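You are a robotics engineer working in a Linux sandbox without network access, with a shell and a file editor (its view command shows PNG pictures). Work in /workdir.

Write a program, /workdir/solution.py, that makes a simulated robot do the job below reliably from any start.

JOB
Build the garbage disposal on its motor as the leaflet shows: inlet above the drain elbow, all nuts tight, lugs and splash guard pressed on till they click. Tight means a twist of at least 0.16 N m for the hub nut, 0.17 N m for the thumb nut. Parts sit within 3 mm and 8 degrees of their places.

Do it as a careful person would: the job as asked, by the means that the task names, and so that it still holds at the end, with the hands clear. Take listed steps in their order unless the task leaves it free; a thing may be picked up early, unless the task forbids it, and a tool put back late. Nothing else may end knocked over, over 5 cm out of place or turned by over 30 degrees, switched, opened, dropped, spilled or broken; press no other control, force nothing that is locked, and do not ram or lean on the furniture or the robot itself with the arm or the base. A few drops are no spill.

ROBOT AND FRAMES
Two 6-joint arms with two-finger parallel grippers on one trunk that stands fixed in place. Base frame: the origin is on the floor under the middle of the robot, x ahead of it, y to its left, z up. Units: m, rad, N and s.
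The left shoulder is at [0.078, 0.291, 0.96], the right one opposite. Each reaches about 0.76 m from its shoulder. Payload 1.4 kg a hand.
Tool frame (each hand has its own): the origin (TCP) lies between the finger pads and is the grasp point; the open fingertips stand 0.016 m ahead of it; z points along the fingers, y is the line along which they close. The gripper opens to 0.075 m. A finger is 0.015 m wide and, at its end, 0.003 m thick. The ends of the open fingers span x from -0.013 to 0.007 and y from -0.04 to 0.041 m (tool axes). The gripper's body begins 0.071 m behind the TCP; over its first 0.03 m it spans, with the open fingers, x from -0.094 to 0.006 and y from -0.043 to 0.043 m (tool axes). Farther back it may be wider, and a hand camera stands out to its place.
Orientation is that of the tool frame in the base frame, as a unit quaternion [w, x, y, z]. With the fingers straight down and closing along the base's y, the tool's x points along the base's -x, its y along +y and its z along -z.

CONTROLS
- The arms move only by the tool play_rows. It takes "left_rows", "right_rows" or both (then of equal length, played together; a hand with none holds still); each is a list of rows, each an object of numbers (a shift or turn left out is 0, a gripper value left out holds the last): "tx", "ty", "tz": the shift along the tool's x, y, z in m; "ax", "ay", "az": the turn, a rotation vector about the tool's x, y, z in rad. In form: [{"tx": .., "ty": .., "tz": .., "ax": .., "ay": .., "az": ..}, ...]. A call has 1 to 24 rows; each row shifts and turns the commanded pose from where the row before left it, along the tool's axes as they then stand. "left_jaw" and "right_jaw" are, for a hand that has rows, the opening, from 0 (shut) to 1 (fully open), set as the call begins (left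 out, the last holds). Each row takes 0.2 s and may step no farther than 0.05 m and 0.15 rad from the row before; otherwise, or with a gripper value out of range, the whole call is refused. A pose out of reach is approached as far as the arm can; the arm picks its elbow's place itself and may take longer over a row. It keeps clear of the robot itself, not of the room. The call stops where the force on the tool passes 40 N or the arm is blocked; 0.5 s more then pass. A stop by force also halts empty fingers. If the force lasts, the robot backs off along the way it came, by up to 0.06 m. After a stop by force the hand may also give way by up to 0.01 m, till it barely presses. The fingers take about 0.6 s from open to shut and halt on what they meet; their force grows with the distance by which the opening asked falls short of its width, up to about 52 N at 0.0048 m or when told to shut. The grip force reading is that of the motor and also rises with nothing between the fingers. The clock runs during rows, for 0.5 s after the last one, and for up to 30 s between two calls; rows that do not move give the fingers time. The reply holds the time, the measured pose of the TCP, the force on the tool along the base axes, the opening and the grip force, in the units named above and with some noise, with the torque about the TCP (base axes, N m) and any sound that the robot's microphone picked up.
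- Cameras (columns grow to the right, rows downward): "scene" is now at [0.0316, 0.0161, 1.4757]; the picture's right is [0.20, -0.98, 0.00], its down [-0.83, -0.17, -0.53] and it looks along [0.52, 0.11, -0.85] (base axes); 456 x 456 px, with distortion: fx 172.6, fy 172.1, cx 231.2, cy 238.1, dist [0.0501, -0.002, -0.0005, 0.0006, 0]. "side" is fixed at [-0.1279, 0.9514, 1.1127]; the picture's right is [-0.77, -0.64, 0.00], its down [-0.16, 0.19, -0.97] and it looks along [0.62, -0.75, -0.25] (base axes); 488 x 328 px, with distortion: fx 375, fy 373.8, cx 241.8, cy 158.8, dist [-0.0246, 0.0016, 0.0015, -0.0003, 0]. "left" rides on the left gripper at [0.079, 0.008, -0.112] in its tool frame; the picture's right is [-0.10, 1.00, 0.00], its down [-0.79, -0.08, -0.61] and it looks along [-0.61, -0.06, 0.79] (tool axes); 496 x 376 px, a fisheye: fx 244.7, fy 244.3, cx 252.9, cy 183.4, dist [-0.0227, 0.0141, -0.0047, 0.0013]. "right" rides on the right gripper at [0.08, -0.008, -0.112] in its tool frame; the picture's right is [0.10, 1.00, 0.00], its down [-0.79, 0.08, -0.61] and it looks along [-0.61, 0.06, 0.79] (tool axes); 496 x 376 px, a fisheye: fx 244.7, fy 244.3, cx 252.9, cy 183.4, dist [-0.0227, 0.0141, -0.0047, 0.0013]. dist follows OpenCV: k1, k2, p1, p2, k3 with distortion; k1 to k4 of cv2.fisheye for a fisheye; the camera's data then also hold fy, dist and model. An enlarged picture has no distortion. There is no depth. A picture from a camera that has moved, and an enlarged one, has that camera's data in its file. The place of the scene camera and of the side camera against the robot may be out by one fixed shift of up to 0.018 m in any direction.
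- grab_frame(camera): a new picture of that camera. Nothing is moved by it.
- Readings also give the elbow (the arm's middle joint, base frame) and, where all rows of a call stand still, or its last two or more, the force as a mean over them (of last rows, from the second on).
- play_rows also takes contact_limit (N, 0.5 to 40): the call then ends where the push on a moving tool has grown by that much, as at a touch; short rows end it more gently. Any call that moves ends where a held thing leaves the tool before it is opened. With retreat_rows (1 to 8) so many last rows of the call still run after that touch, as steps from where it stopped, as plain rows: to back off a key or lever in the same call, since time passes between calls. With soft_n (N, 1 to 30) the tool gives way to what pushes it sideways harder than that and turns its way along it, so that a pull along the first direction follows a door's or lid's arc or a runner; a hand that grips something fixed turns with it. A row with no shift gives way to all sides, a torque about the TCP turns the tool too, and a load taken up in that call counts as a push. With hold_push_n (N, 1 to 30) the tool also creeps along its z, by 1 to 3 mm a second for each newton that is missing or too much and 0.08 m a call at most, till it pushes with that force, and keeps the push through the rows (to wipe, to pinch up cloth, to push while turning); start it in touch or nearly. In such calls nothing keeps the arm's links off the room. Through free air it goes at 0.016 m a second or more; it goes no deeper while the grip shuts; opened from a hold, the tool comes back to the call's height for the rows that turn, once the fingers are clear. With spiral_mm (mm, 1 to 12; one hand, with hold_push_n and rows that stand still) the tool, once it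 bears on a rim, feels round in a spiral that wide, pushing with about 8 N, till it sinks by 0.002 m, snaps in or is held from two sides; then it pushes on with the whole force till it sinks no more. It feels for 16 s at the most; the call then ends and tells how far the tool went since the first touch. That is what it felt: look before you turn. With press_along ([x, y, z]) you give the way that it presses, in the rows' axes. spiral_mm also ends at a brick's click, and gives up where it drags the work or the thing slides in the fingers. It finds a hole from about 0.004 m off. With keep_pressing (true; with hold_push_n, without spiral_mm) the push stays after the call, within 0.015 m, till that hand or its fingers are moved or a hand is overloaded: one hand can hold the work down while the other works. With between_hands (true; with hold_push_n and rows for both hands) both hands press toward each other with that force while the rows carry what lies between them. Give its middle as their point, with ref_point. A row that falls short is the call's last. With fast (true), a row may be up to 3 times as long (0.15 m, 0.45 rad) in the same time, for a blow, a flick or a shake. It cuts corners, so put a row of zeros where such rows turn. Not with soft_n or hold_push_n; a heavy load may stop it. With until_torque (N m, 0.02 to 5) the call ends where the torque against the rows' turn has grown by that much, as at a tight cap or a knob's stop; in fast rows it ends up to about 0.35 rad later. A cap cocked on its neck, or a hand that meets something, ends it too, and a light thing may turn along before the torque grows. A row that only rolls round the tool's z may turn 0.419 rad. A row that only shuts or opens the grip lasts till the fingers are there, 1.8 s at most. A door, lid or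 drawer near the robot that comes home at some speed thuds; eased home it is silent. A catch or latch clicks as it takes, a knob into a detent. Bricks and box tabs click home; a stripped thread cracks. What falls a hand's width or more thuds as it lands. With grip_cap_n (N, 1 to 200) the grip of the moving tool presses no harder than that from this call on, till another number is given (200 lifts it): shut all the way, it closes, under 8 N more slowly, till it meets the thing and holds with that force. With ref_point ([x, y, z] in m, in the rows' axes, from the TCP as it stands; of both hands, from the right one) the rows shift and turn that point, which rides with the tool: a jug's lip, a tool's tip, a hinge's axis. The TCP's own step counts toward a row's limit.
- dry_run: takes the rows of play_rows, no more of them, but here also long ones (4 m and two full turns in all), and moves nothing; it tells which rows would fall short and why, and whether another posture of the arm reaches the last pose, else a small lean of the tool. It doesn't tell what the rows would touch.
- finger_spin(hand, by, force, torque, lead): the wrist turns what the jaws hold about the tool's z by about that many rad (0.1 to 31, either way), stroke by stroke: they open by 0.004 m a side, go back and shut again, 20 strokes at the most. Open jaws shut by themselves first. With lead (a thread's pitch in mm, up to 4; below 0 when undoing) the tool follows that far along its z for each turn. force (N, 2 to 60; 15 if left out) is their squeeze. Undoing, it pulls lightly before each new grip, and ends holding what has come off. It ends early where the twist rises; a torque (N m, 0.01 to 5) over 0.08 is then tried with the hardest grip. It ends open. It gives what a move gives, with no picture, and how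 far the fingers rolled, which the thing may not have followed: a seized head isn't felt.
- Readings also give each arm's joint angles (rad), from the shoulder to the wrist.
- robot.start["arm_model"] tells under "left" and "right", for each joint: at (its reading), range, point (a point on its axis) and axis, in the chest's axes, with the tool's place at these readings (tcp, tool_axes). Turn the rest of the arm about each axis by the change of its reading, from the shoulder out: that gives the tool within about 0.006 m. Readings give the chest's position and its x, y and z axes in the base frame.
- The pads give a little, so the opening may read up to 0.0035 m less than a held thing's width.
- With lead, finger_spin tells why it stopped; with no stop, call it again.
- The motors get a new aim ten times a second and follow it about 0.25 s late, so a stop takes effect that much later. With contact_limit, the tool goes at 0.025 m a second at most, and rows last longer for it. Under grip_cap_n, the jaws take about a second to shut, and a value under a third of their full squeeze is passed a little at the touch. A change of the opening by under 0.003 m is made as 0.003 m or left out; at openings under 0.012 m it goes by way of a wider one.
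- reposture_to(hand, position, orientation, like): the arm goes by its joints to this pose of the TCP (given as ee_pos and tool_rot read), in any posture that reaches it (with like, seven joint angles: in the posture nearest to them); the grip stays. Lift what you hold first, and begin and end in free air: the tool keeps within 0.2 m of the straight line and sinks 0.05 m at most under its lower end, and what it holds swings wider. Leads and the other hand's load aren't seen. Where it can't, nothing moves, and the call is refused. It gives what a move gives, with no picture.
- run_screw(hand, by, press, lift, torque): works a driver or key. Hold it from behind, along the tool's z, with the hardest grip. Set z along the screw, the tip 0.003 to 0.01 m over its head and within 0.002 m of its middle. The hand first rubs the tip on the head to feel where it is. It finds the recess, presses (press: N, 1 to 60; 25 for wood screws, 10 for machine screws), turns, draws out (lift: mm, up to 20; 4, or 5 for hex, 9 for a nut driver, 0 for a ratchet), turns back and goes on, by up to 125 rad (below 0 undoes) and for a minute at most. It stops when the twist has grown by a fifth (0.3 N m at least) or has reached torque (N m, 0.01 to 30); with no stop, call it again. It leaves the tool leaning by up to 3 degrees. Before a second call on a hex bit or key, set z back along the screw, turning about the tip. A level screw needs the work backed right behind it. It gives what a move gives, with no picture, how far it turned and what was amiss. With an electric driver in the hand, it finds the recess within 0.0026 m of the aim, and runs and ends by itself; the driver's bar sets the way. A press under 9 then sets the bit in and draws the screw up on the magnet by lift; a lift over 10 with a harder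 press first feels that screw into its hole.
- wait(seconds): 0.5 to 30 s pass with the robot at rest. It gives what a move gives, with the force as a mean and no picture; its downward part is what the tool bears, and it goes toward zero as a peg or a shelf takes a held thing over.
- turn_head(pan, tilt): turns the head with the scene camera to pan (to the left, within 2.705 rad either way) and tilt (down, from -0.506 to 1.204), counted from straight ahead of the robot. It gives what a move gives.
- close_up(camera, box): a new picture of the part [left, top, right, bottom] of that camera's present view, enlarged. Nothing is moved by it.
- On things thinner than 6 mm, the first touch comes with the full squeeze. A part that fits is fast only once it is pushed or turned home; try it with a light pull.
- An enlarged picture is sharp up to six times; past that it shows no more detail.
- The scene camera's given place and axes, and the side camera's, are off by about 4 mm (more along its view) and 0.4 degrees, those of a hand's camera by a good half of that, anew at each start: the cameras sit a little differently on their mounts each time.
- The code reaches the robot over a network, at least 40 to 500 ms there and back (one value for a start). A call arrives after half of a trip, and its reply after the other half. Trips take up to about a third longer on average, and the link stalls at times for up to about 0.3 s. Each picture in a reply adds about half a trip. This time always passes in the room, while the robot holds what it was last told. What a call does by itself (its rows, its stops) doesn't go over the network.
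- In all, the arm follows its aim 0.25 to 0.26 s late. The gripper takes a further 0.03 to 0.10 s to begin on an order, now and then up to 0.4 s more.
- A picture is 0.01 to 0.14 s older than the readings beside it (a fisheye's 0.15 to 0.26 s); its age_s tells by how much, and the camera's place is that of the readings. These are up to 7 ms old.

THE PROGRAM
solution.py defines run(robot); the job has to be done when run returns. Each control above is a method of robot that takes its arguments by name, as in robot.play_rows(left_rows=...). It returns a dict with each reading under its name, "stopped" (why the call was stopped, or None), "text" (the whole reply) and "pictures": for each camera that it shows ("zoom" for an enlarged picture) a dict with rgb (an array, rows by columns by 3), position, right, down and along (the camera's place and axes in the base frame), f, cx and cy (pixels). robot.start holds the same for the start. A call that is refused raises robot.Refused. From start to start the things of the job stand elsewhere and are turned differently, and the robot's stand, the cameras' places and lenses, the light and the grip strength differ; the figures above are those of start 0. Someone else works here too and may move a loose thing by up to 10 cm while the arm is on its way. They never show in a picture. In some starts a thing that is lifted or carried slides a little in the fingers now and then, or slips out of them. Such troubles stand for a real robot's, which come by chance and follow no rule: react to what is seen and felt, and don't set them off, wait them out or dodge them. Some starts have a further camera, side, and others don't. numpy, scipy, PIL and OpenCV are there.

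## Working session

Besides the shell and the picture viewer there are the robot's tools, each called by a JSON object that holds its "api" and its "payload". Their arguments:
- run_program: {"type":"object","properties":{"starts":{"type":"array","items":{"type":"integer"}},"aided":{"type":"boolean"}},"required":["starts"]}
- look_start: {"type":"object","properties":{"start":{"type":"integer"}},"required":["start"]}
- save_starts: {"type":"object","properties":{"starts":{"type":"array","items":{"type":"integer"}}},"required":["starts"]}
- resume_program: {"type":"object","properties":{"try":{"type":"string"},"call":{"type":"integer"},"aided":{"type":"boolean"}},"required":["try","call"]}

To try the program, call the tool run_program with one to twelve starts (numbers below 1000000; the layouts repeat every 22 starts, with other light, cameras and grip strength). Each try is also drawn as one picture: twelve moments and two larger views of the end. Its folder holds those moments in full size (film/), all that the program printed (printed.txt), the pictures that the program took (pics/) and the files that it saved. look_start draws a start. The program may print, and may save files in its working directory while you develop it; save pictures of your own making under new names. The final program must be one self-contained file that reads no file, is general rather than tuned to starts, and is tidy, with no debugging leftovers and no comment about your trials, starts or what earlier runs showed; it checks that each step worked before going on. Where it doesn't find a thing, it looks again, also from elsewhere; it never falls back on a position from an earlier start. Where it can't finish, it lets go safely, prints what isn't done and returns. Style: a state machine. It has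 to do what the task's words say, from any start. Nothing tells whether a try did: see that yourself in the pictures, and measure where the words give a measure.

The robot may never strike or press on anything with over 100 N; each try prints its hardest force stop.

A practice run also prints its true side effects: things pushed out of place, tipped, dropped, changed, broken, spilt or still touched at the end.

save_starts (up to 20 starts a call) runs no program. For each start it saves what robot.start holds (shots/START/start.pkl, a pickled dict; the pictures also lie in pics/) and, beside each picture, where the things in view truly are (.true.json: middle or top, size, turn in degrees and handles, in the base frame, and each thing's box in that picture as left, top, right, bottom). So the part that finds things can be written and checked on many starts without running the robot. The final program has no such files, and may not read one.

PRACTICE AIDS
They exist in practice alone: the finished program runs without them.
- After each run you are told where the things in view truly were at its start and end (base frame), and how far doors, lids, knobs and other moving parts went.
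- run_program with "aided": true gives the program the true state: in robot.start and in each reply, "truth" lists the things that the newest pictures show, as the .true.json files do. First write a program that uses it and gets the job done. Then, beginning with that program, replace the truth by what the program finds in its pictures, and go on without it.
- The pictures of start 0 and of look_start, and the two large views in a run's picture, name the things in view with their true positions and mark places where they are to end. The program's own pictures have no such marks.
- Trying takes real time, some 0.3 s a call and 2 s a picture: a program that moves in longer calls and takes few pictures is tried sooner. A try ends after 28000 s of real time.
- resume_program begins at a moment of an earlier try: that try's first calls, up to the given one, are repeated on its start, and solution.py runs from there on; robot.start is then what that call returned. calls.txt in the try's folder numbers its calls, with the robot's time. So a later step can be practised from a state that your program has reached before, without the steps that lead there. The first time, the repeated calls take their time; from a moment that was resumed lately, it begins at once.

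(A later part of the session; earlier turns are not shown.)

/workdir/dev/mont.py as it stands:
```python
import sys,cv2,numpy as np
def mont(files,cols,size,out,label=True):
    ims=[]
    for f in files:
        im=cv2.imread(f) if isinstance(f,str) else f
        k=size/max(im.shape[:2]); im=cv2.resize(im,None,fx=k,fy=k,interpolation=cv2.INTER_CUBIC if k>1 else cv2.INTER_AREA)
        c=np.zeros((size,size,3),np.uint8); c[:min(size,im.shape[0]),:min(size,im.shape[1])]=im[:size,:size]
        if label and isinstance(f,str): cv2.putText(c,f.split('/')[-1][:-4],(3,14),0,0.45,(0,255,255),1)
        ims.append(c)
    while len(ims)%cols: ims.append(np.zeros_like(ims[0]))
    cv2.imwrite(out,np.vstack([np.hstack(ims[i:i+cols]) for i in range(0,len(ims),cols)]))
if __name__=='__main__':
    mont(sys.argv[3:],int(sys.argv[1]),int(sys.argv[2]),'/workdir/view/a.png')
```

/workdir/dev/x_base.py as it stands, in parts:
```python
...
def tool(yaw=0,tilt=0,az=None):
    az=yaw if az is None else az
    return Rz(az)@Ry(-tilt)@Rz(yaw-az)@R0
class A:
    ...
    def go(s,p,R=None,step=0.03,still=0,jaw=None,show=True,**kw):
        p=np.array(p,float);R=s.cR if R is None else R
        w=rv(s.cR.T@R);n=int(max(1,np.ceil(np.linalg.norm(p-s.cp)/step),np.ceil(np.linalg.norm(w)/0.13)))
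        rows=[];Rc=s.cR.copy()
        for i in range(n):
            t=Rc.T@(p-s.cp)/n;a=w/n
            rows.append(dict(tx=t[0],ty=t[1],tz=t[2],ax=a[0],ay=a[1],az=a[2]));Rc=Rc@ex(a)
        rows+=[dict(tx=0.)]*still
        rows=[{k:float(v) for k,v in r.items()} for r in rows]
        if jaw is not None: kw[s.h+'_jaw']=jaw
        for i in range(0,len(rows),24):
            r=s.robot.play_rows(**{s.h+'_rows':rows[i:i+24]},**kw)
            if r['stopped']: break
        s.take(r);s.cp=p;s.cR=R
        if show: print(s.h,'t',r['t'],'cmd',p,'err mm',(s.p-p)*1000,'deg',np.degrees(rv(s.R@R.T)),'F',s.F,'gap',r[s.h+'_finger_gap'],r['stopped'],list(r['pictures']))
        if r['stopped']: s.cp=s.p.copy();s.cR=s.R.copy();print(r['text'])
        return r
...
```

{"api": "run_program", "payload": {"starts": [14], "aided": true}}

```text
start 14: the program ran to its end; ended at 17 s after 17 calls; force stops 0; side effects: none; picture: runs/007_start14/film.png
truly, at the start (base frame, m): disposal motor middle [0.452, 0.276, 0.823], turned -88.0 degrees; shaft seal middle [0.239, 0.343, 0.745], turned -27.0 degrees; turntable middle [0.455, 0.076, 0.748], turned -97.0 degrees; grind ring middle [0.312, 0.535, 0.756], turned -94.0 degrees; chamber gasket middle [0.349, 0.762, 0.744], turned -73.0 degrees; disposal hopper middle [0.553, 0.527, 0.782], turned 163.0 degrees; mounting ring middle [0.507, -0.136, 0.748], turned 95.0 degrees; disposal stopper middle [0.337, 0.05, 0.755], turned 94.0 degrees; swivel lug middle [0.288, 0.332, 0.745], turned -147.0 degrees; swivel lug middle [0.3, 0.211, 0.745], turned 30.0 degrees; hub nut middle [0.238, 0.024, 0.746], turned -63.0 degrees; thumb nut middle [0.318, 0.255, 0.754], turned -156.0 degrees; thumb nut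 middle [0.579, 0.229, 0.754], turned 178.0 degrees; thumb nut middle [0.309, 0.136, 0.754], turned -74.0 degrees; splash guard middle [0.35, -0.105, 0.75], turned -84.0 degrees
truly, at the end (base frame, m): disposal motor middle [0.452, 0.276, 0.823], turned -88.0 degrees; shaft seal middle [0.239, 0.343, 0.745], turned -27.0 degrees; turntable middle [0.455, 0.076, 0.748], turned -97.0 degrees; grind ring middle [0.312, 0.535, 0.756], turned -94.0 degrees; chamber gasket middle [0.349, 0.762, 0.744], turned -73.0 degrees; disposal hopper middle [0.553, 0.527, 0.782], turned 163.0 degrees; mounting ring middle [0.507, -0.136, 0.748], turned 95.0 degrees; disposal stopper middle [0.337, 0.05, 0.755], turned 94.0 degrees; swivel lug middle [0.288, 0.332, 0.745], turned -147.0 degrees; swivel lug middle [0.3, 0.211, 0.745], turned 30.0 degrees; hub nut middle [0.238, 0.024, 0.746], turned -63.0 degrees; thumb nut middle [0.318, 0.255, 0.754], turned -156.0 degrees; thumb nut middle [0.579, 0.229, 0.754], turned 178.0 degrees; thumb nut middle [0.309, 0.136, 0.754], turned -74.0 degrees; splash guard middle [0.35, -0.105, 0.75], turned -84.0 degrees
e now lies on the row's line, as far along as the tool got []
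t: 4.2
left_ee_pos: [0.4237, 0.2857, 0.9506]
left_tool_rot: [0.052, -0.002, 0.999, -0.003]
left_force: [-3.9, 0.1, -0.1]
left_ft_torque: [0.01, 0.03, -0.03]
left_finger_gap: 0.0
left_finger_force: 40.8
left_joint angles: [0.033, 0.433, 0.0, 1.398, 1.206, 1.567, 0.038]
left_elbow: [0.191, 0.2961, 1.1999]
right_ee_pos: [0.3981, -0.303, 0.883]
right_tool_rot: [0.0, 0.001, 1.0, -0.003]
right_force: [0.2, -0.2, -0.1]
right_ft_torque: [-0.01, 0.0, -0.01]
right_finger_gap: 0.0749
right_finger_force: 0.0
right_joint angles: [-0.005, 0.473, 0.0, 1.625, 1.044, 1.576, -0.003]
right_elbow: [0.2001, -0.3009, 1.1949]
left joints allow a turn about the tool's z of: [2.094, -2.094]
chest position: [-0.0001, 0.0003, 0.9599]
chest axes: [[1.0, 0.0, 0.0], [0.0, 1.0, 0.0], [0.0, 0.0, 1.0]]
head pan, tilt: [0.394, 1.08]
stopped in row 1 (left hand): the force on the tool changed by as much as was asked; the commanded pose now lies on the row's line, as far along as the tool got
left t 5.1 cmd [0.4237 0.2857 0.9556] err mm [0.  2.3 0.2] deg [0.2284 0.2293 0.0112] F [-8.1  0.6 -3.8] gap 0.0 None []
left t 7.0 cmd [0.4057 0.2857 0.9556] err mm [ 0.6  1.3 -0.9] deg [ 0.2396  0.5719 -0.2187] F [3.6 1.1 2.2] gap 0.0 None []
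{'name': 'disposal motor', 'centre': [0.452, 0.276, 0.823], 'size': [0.233, 0.185, 0.165], 'yaw': -88.0, 'tilt': 0, 'foot_top_z': [0.74, 0.905]}
left t 8.9 cmd [0.3877 0.2857 0.9556] err mm [ 0.8  1.7 -0.4] deg [ 0.2396  0.5719 -0.2187] F [3.9 0.6 1.4] gap 0.0 None []
{'name': 'disposal motor', 'centre': [0.452, 0.276, 0.823], 'size': [0.233, 0.185, 0.165], 'yaw': -88.0, 'tilt': 0, 'foot_top_z': [0.74, 0.905]}
left t 10.7 cmd [0.3697 0.2857 0.9556] err mm [0.7 1.4 0. ] deg [ 0.2396  0.5719 -0.2187] F [4.6 0.8 0.5] gap 0.0 None []
{'name': 'disposal motor', 'centre': [0.452, 0.276, 0.823], 'size': [0.233, 0.185, 0.165], 'yaw': -88.0, 'tilt': 0, 'foot_top_z': [0.74, 0.905]}
left t 12.5 cmd [0.3517 0.2857 0.9556] err mm [ 1.2  1.8 -0.1] deg [ 0.1254  0.4572 -0.2243] F [3.1 0.5 0.6] gap 0.0 None []
{'name': 'disposal motor', 'centre': [0.452, 0.276, 0.823], 'size': [0.233, 0.185, 0.165], 'yaw': -88.0, 'tilt': 0, 'foot_top_z': [0.74, 0.905]}
left t 14.4 cmd [0.3337 0.2857 0.9556] err mm [0.4 1.3 0. ] deg [ 0.1254  0.4572 -0.2243] F [ 4.5 -0.2  1.5] gap 0.0 None []
{'name': 'disposal motor', 'centre': [0.452, 0.276, 0.823], 'size': [0.233, 0.185, 0.165], 'yaw': -88.0, 'tilt': 0, 'foot_top_z': [0.74, 0.905]}
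```

```bash
cd /workdir; sed -i "s/;print(r\['text'\])$//" dev/x_base.py; cat dev/x_base.py > solution.py; cat >> solution.py <<'E'
def run(robot):
    L=A(robot,'left');R=A(robot,'right')
    m=np.array([0.452,0.2875])
    L.go([L.cp[0],L.cp[1],.96],show=False)
    L.go([m[0]-.028,m[1],.95],tool(0,0.1),jaw=0,show=False)
    L.go([m[0]-.028,m[1],.91],show=False)
    for i in range(10):
        r=L.go(L.cp+[0,0,-.005])
        if L.p[2]-L.cp[2]>.005: break
    L.go([L.cp[0],L.cp[1],L.p[2]+.002])
    robot.close_up(camera='side',box=[150,0,400,250])
    for i in range(5):
        r=L.go(L.cp+[-.018,0,0],step=.006,still=0)
        t=robot.grab_frame(camera='left')['truth'][0];print(t['centre'],t['yaw'],t['tilt'])
    L.go(L.cp+[.008,0,0],show=False)
    L.go(L.cp+[0,0,.06],show=False)
E
```

```text
(no output)
```

{"api": "run_program", "payload": {"starts": [14], "aided": true}}

```text
start 14: the program ran to its end; ended at 22 s after 22 calls; force stops 0; side effects: none; picture: runs/008_start14/film.png
truly, at the start (base frame, m): disposal motor middle [0.452, 0.276, 0.823], turned -88.0 degrees; shaft seal middle [0.239, 0.343, 0.745], turned -27.0 degrees; turntable middle [0.455, 0.076, 0.748], turned -97.0 degrees; grind ring middle [0.312, 0.535, 0.756], turned -94.0 degrees; chamber gasket middle [0.349, 0.762, 0.744], turned -73.0 degrees; disposal hopper middle [0.553, 0.527, 0.782], turned 163.0 degrees; mounting ring middle [0.507, -0.136, 0.748], turned 95.0 degrees; disposal stopper middle [0.337, 0.05, 0.755], turned 94.0 degrees; swivel lug middle [0.288, 0.332, 0.745], turned -147.0 degrees; swivel lug middle [0.3, 0.211, 0.745], turned 30.0 degrees; hub nut middle [0.238, 0.024, 0.746], turned -63.0 degrees; thumb nut middle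 [0.318, 0.255, 0.754], turned -156.0 degrees; thumb nut middle [0.579, 0.229, 0.754], turned 178.0 degrees; thumb nut middle [0.309, 0.136, 0.754], turned -74.0 degrees; splash guard middle [0.35, -0.105, 0.75], turned -84.0 degrees
truly, at the end (base frame, m): disposal motor middle [0.452, 0.276, 0.823], turned -88.0 degrees; shaft seal middle [0.239, 0.343, 0.745], turned -27.0 degrees; turntable middle [0.455, 0.076, 0.748], turned -97.0 degrees; grind ring middle [0.312, 0.535, 0.756], turned -94.0 degrees; chamber gasket middle [0.349, 0.762, 0.744], turned -73.0 degrees; disposal hopper middle [0.553, 0.527, 0.782], turned 163.0 degrees; mounting ring middle [0.507, -0.136, 0.748], turned 95.0 degrees; disposal stopper middle [0.337, 0.05, 0.755], turned 94.0 degrees; swivel lug middle [0.288, 0.332, 0.745], turned -147.0 degrees; swivel lug middle [0.3, 0.211, 0.745], turned 30.0 degrees; hub nut middle [0.238, 0.024, 0.746], turned -63.0 degrees; thumb nut middle [0.318, 0.255, 0.754], turned -156.0 degrees; thumb nut middle [0.579, 0.229, 0.754], turned 178.0 degrees; thumb nut middle [0.309, 0.136, 0.754], turned -74.0 degrees; splash guard middle [0.35, -0.105, 0.75], turned -84.0 degrees
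left t 5.2 cmd [0.424  0.2875 0.905 ] err mm [ 0.2 -1.4  2.6] deg [-0.246  -0.3442  0.3318] F [2.7 0.2 1.5] gap 0.0 None []
left t 6.1 cmd [0.424  0.2875 0.9   ] err mm [ 1.  -1.1  2.4] deg [-0.246  -0.3442  0.3318] F [0.7 0.4 0.9] gap 0.0 None []
left t 7.0 cmd [0.424  0.2875 0.895 ] err mm [ 0.8 -0.7  3. ] deg [-0.246  -0.3442  0.3318] F [ 8.8 -1.7  2.6] gap 0.0 None []
left t 7.9 cmd [0.424  0.2875 0.89  ] err mm [ 0.8 -1.1  2.9] deg [-0.246  -0.3442  0.3318] F [-0.1  0.4  0.6] gap 0.0 None []
left t 8.8 cmd [0.424  0.2875 0.885 ] err mm [ 0.7 -0.7  5.3] deg [-0.2402 -0.4585  0.2173] F [ 0.6 -0.4  4. ] gap 0.0 None []
left t 9.8 cmd [0.424  0.2875 0.8923] err mm [-1.6 -1.1 -0.4] deg [-0.246   0.1135  0.3318] F [-2.3  0.7 -1. ] gap 0.0 None []
left t 11.6 cmd [0.406  0.2875 0.8923] err mm [-0.2 -0.6 -0.9] deg [-0.2461  0.3424  0.3319] F [ 2.8  0.9 -0.1] gap 0.0 None []
[0.452, 0.276, 0.823] -88.0 0
left t 13.4 cmd [0.388  0.2875 0.8923] err mm [11.2  0.2 -0.2] deg [-0.3547 -2.1805  0.2116] F [ 8.1 -0.8  1.8] gap 0.0 None []
[0.452, 0.276, 0.823] -88.0 0
left t 15.3 cmd [0.37   0.2875 0.8923] err mm [16.9 -0.9  2.7] deg [-0.3547 -3.7882  0.2117] F [ 4.2  0.  -0.1] gap 0.0 None []
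[0.452, 0.276, 0.823] -88.0 0
left t 17.2 cmd [0.352  0.2875 0.8923] err mm [ 2.  -0.3 -1.6] deg [-0.2403 -0.2298  0.2174] F [4.6 0.9 0.8] gap 0.0 None []
[0.452, 0.276, 0.823] -88.0 0
left t 19.1 cmd [0.334  0.2875 0.8923] err mm [ 1.  -0.2 -1.4] deg [-0.2403  0.1135  0.2174] F [2.9 0.8 0.6] gap 0.0 None []
[0.452, 0.276, 0.823] -88.0 0
```

```bash
cd /workdir; cat dev/x_base.py > solution.py; cat >> solution.py <<'E'
def run(robot):
    L=A(robot,'left');R=A(robot,'right')
    m=np.array([0.452,0.2875])
    L.go([L.cp[0],L.cp[1],.96],show=False)
    L.go([m[0]-.10,m[1],.95],tool(0,0.5),jaw=0,show=False)
    L.go([m[0]-.10,m[1],.85],show=False)
    L.go([m[0]-.075,m[1],.85])
    for i in range(9):
        r=L.go(L.cp+[.008,0,0],step=.004,still=2)
        t=robot.grab_frame(camera='left')['truth'][0];print(t['centre'],t['yaw'],t['tilt'],r['left_mean force'])
        if r['stopped']: break
    robot.close_up(camera='side',box=[150,0,400,250])
    L.go([m[0]-.10,m[1],.86],show=False)
    L.go(L.cp+[0,0,.06],show=False)
E
```

```text
(no output)
```

{"api": "run_program", "payload": {"starts": [14], "aided": true}}

```text
start 14: the program ran to its end; ended at 27 s after 25 calls; force stops 1, the hardest at 40 N; side effects: none; picture: runs/009_start14/film.png
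truly, at the start (base frame, m): disposal motor middle [0.452, 0.276, 0.823], turned -88.0 degrees; shaft seal middle [0.239, 0.343, 0.745], turned -27.0 degrees; turntable middle [0.455, 0.076, 0.748], turned -97.0 degrees; grind ring middle [0.312, 0.535, 0.756], turned -94.0 degrees; chamber gasket middle [0.349, 0.762, 0.744], turned -73.0 degrees; disposal hopper middle [0.553, 0.527, 0.782], turned 163.0 degrees; mounting ring middle [0.507, -0.136, 0.748], turned 95.0 degrees; disposal stopper middle [0.337, 0.05, 0.755], turned 94.0 degrees; swivel lug middle [0.288, 0.332, 0.745], turned -147.0 degrees; swivel lug middle [0.3, 0.211, 0.745], turned 30.0 degrees; hub nut middle [0.238, 0.024, 0.746], turned -63.0 degrees; thumb nut middle [0.318, 0.255, 0.754], turned -156.0 degrees; thumb nut middle [0.579, 0.229, 0.754], turned 178.0 degrees; thumb nut middle [0.309, 0.136, 0.754], turned -74.0 degrees; splash guard middle [0.35, -0.105, 0.75], turned -84.0 degrees
truly, at the end (base frame, m): disposal motor middle [0.452, 0.276, 0.823], turned -88.0 degrees; shaft seal middle [0.239, 0.343, 0.745], turned -27.0 degrees; turntable middle [0.455, 0.076, 0.748], turned -97.0 degrees; grind ring middle [0.312, 0.535, 0.756], turned -94.0 degrees; chamber gasket middle [0.349, 0.762, 0.744], turned -73.0 degrees; disposal hopper middle [0.553, 0.527, 0.782], turned 163.0 degrees; mounting ring middle [0.507, -0.136, 0.748], turned 95.0 degrees; disposal stopper middle [0.337, 0.05, 0.755], turned 94.0 degrees; swivel lug middle [0.288, 0.332, 0.745], turned -147.0 degrees; swivel lug middle [0.3, 0.211, 0.745], turned 30.0 degrees; hub nut middle [0.238, 0.024, 0.746], turned -63.0 degrees; thumb nut middle [0.318, 0.255, 0.754], turned -156.0 degrees; thumb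 nut middle [0.579, 0.229, 0.754], turned 178.0 degrees; thumb nut middle [0.309, 0.136, 0.754], turned -74.0 degrees; splash guard middle [0.35, -0.105, 0.75], turned -84.0 degrees
left t 5.7 cmd [0.377  0.2875 0.85  ] err mm [-13.2  -1.8  -1.8] deg [-0.1394  1.1036  0.0827] F [0.4 0.7 0.2] gap 0.0099 stopped in row 1 (left hand): the force on the tool passed its limit at 40 N (the readings are from after the stop); the commanded pose is now the measured one []
left t 7.4 cmd [0.3718 0.2857 0.8482] err mm [-7.5  0.9 -0.3] deg [0.0833 0.9453 0.1375] F [-5.6  0.6  3.5] gap 0.0 None []
[0.452, 0.276, 0.823] -88.0 0 [-6.41, -0.43, 2.23]
left t 9.4 cmd [0.3798 0.2857 0.8482] err mm [-15.9   0.8   0.7] deg [0.1093 2.7229 0.0239] F [-8.9 -0.6  6.9] gap 0.0 None []
[0.452, 0.276, 0.823] -88.0 0 [-11.06, -0.11, 6.13]
left t 11.5 cmd [0.3878 0.2857 0.8482] err mm [-24.6   1.1   1.4] deg [0.2192 4.5875 0.0491] F [-11.1  -0.5  10.2] gap 0.0 None []
[0.452, 0.276, 0.823] -88.0 0 [-13.54, -0.38, 9.66]
left t 13.5 cmd [0.3958 0.2857 0.8482] err mm [-33.1   1.    2.4] deg [ 0.2453  6.1151 -0.0641] F [-15.6   0.   12.6] gap 0.0 None []
[0.452, 0.276, 0.823] -88.0 0 [-16.9, -0.04, 13.26]
left t 15.6 cmd [0.4038 0.2857 0.8482] err mm [-41.7   1.3   3.1] deg [ 0.3824  8.0925 -0.1505] F [-16.6  -1.   14.9] gap 0.0 None []
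[0.452, 0.276, 0.823] -88.0 0 [-17.25, -0.69, 14.82]
left t 17.7 cmd [0.4118 0.2857 0.8482] err mm [-50.1   1.4   4. ] deg [ 0.3813  9.8255 -0.1525] F [-17.1  -0.5  16.8] gap 0.0 None []
[0.452, 0.276, 0.823] -88.0 0 [-20.46, -0.55, 16.31]
left t 19.7 cmd [0.4198 0.2857 0.8482] err mm [-58.6   1.3   5.2] deg [ 0.2958 11.6731 -0.2936] F [-18.8  -0.5  19.2] gap 0.0 None []
[0.452, 0.276, 0.823] -88.0 0 [-19.99, -0.78, 18.23]
left t 21.7 cmd [0.4278 0.2857 0.8482] err mm [-67.    1.4   6.2] deg [ 0.2942 13.5356 -0.2957] F [-20.1   0.2  20.3] gap 0.0 None []
[0.452, 0.276, 0.823] -88.0 0 [-20.92, -0.57, 19.4]
left t 23.8 cmd [0.4358 0.2857 0.8482] err mm [-75.5   1.4   7.4] deg [ 0.4046 15.3702 -0.2707] F [-19.9  -0.5  20.9] gap 0.0 None []
[0.452, 0.276, 0.823] -88.0 0 [-21.67, -0.99, 20.44]
```

```bash
cd /workdir; ls runs/009_start14/pics | tr '\n' ' '; python3 dev/mont.py 3 500 $(ls runs/009_start14/pics/*_left.png | sed -n '2p;10p') runs/009_start14/pics/*zoom.png
```

```text
000_left.json 000_left.png 000_right.json 000_right.png 000_scene.json 000_scene.png 000_side.json 000_side.png 007_left.json 007_left.png 009_left.json 009_left.png 012_left.json 012_left.png 014_left.json 014_left.png 016_left.json 016_left.png 019_left.json 019_left.png 021_left.json 021_left.png 023_left.json 023_left.png 026_left.json 026_left.png 027_zoom.json 027_zoom.png 
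```

View /workdir/view/a.png

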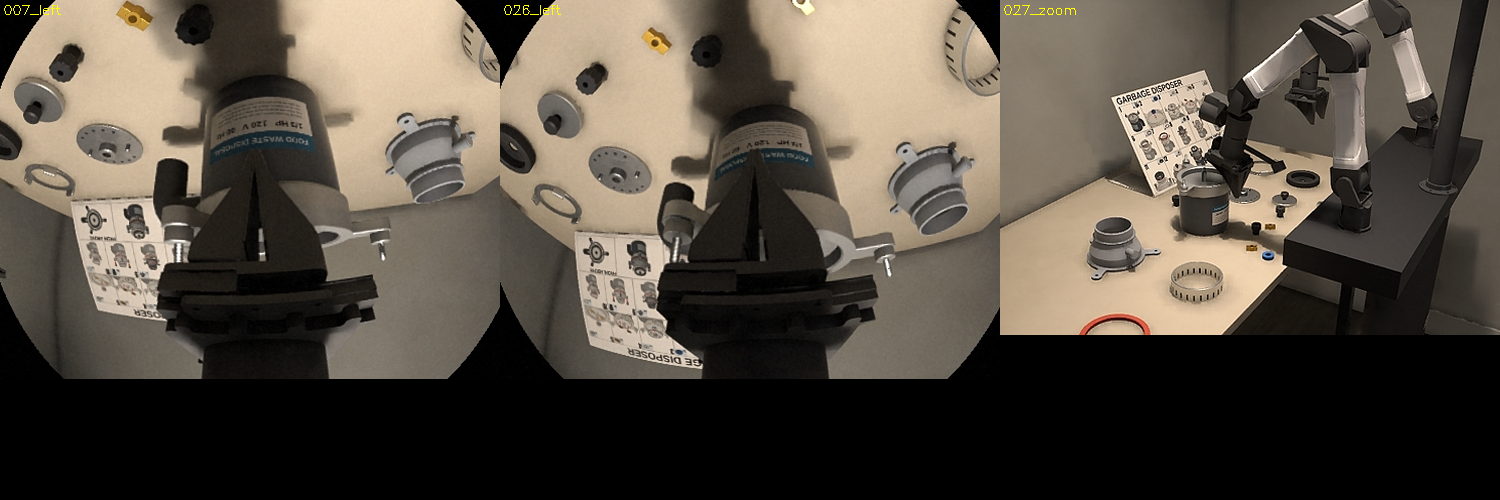

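```bash
cd /workdir; cat dev/x_base.py > solution.py; cat >> solution.py <<'E'
def run(robot):
    L=A(robot,'left');R=A(robot,'right')
    m=np.array([0.452,0.2875]);a=np.radians(-148);s=m+.099*np.array([np.cos(a),np.sin(a)])
    L.go([L.cp[0],L.cp[1],.96],show=False)
    L.go([s[0],s[1],.95],tool(np.radians(32),0.0),jaw=.6,show=False)
    L.go([s[0],s[1],.872],step=.01)
    robot.grab_frame(camera='left')
    L.go(L.cp,still=4,jaw=0)
    robot.grab_frame(camera='left')
    z=L.cp.copy()
    for i in range(7):
        r=L.go(L.cp+[0,0,.006],step=.003,still=2)
        t=robot.grab_frame(camera='left')['truth'][0];print(t['centre'],t['yaw'],t['tilt'],r['left_mean force'])
        if r['stopped'] or t['tilt']>2: break
    robot.close_up(camera='side',box=[150,0,400,250])
    L.go(z,show=False)
    L.go(L.cp,still=4,jaw=.6)
    L.go(L.cp+[0,0,.06],show=False)
E
```

```text
(no output)
```

{"api": "run_program", "payload": {"starts": [14], "aided": true}}

```text
start 14: the program ran to its end; ended at 25 s after 22 calls; force stops 0; side effects: none; picture: runs/010_start14/film.png
truly, at the start (base frame, m): disposal motor middle [0.452, 0.276, 0.823], turned -88.0 degrees; shaft seal middle [0.239, 0.343, 0.745], turned -27.0 degrees; turntable middle [0.455, 0.076, 0.748], turned -97.0 degrees; grind ring middle [0.312, 0.535, 0.756], turned -94.0 degrees; chamber gasket middle [0.349, 0.762, 0.744], turned -73.0 degrees; disposal hopper middle [0.553, 0.527, 0.782], turned 163.0 degrees; mounting ring middle [0.507, -0.136, 0.748], turned 95.0 degrees; disposal stopper middle [0.337, 0.05, 0.755], turned 94.0 degrees; swivel lug middle [0.288, 0.332, 0.745], turned -147.0 degrees; swivel lug middle [0.3, 0.211, 0.745], turned 30.0 degrees; hub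 nut middle [0.238, 0.024, 0.746], turned -63.0 degrees; thumb nut middle [0.318, 0.255, 0.754], turned -156.0 degrees; thumb nut middle [0.579, 0.229, 0.754], turned 178.0 degrees; thumb nut middle [0.309, 0.136, 0.754], turned -74.0 degrees; splash guard middle [0.35, -0.105, 0.75], turned -84.0 degrees
truly, at the end (base frame, m): disposal motor middle [0.451, 0.277, 0.823], turned -90.0 degrees; shaft seal middle [0.239, 0.343, 0.745], turned -27.0 degrees; turntable middle [0.455, 0.076, 0.748], turned -97.0 degrees; grind ring middle [0.312, 0.535, 0.756], turned -94.0 degrees; chamber gasket middle [0.349, 0.762, 0.744], turned -73.0 degrees; disposal hopper middle [0.553, 0.527, 0.782], turned 163.0 degrees; mounting ring middle [0.507, -0.136, 0.748], turned 95.0 degrees; disposal stopper middle [0.337, 0.05, 0.755], turned 94.0 degrees; swivel lug middle [0.288, 0.332, 0.745], turned -147.0 degrees; swivel lug middle [0.3, 0.211, 0.745], turned 30.0 degrees; hub nut middle [0.238, 0.024, 0.746], turned -63.0 degrees; thumb nut middle [0.318, 0.255, 0.754], turned -156.0 degrees; thumb nut middle [0.579, 0.229, 0.754], turned 178.0 degrees; thumb nut middle [0.309, 0.136, 0.754], turned -74.0 degrees; splash guard middle [0.35, -0.105, 0.75], turned -84.0 degrees; disposal leaflet middle [0.734, 0.005, 0.873], turned -95.0 degrees
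left t 5.3 cmd [0.368 0.235 0.872] err mm [ 1.2568 -0.838   3.1   ] deg [-0.3459 -0.4568 -0.3138] F [ 0.2 -0.2  2. ] gap 0.0449 None []
left t 7.6 cmd [0.368 0.235 0.872] err mm [0.5568 0.062  2.3   ] deg [-0.1101 -0.0316  0.1583] F [-1.1  0.4 -0.3] gap 0.0224 None []
left t 9.7 cmd [0.368 0.235 0.878] err mm [ 0.1568 -0.038  -3.5   ] deg [-0.0316  0.1102  0.4104] F [-3.7  1.2 -3. ] gap 0.0224 None []
[0.452, 0.276, 0.823] -88.0 0 [-3.29, 0.21, -3.75]
left t 11.7 cmd [0.368 0.235 0.884] err mm [-0.5432 -0.038  -9.2   ] deg [0.1255 0.3934 0.7403] F [-2.4  0.6 -5.4] gap 0.0224 None []
[0.452, 0.276, 0.823] -88.0 0 [-1.05, -0.19, -7.35]
left t 13.7 cmd [0.368 0.235 0.89 ] err mm [ -1.2432   0.562  -14.7   ] deg [0.4246 0.5988 0.7726] F [ -4.8  -0.6 -10.1] gap 0.0224 None []
[0.452, 0.276, 0.823] -88.0 0 [-5.68, 0.14, -10.97]
left t 15.8 cmd [0.368 0.235 0.896] err mm [ -2.2432   3.762  -19.1   ] deg [1.4157 0.8828 0.5204] F [ -3.7  -0.1 -12.4] gap 0.0224 None []
[0.452, 0.277, 0.823] -89.0 1 [-5.82, 0.44, -13.27]
left t 17.8 cmd [0.368 0.235 0.902] err mm [ -1.3432   4.562  -22.9   ] deg [1.9353 1.1511 0.4103] F [ -3.4   0.4 -13.5] gap 0.0221 None []
[0.452, 0.278, 0.824] -90.0 1 [-4.85, 0.98, -15.11]
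left t 19.9 cmd [0.368 0.235 0.908] err mm [  1.4568   6.162  -25.4   ] deg [2.3914 0.8049 0.5203] F [ -1.5   0.5 -15.9] gap 0.0221 None []
[0.454, 0.279, 0.825] -90.0 3 [-2.24, 0.54, -16.57]
left t 23.6 cmd [0.368 0.235 0.872] err mm [-0.7432  0.962   0.1   ] deg [0.7078 0.4413 0.1583] F [1.9 0.4 0. ] gap 0.0452 None []
```

```bash
cd /workdir; cat > dev/show1.py <<'E'
import pickle,sys,cv2,numpy as np
sys.path.insert(0,'/workdir/dev')
from mont import mont
L=pickle.load(open('/workdir/dev/set1.pkl','rb'))
def pick(name,cam,ss=(14,18,21)):
    return [e for e in L if e['name']==name and 'model' not in e['pic'] and (e['cam']=='scene')==(cam=='scene') and e['s'] in ss]
def g(e,crop=1):
    im=cv2.cvtColor(e['pic']['rgb'],cv2.COLOR_RGB2BGR)
    if e['cam']!='scene': im=im[::-1,::-1]
    n=im.shape[0];k=int(n*(1-crop)/2);im=im[k:n-k,k:n-k]
    return (255*(im/255.)**.6).astype(np.uint8)
if __name__=='__main__':
    ims=[g(e) for e in pick('disposal hopper','hand')[:4]]+[g(e) for e in pick('disposal motor','hand')[2:6:2]]
    mont(ims,3,560,'/workdir/view/a.png')
    ims=[g(e,.6) for e in pick('swivel lug','hand')[1:9:2]]+[g(e,.6) for e in pick('thumb nut','hand')[1:17:4]]
    mont(ims,4,400,'/workdir/view/b.png')
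E
python3 dev/show1.py
```

```text
(no output)
```

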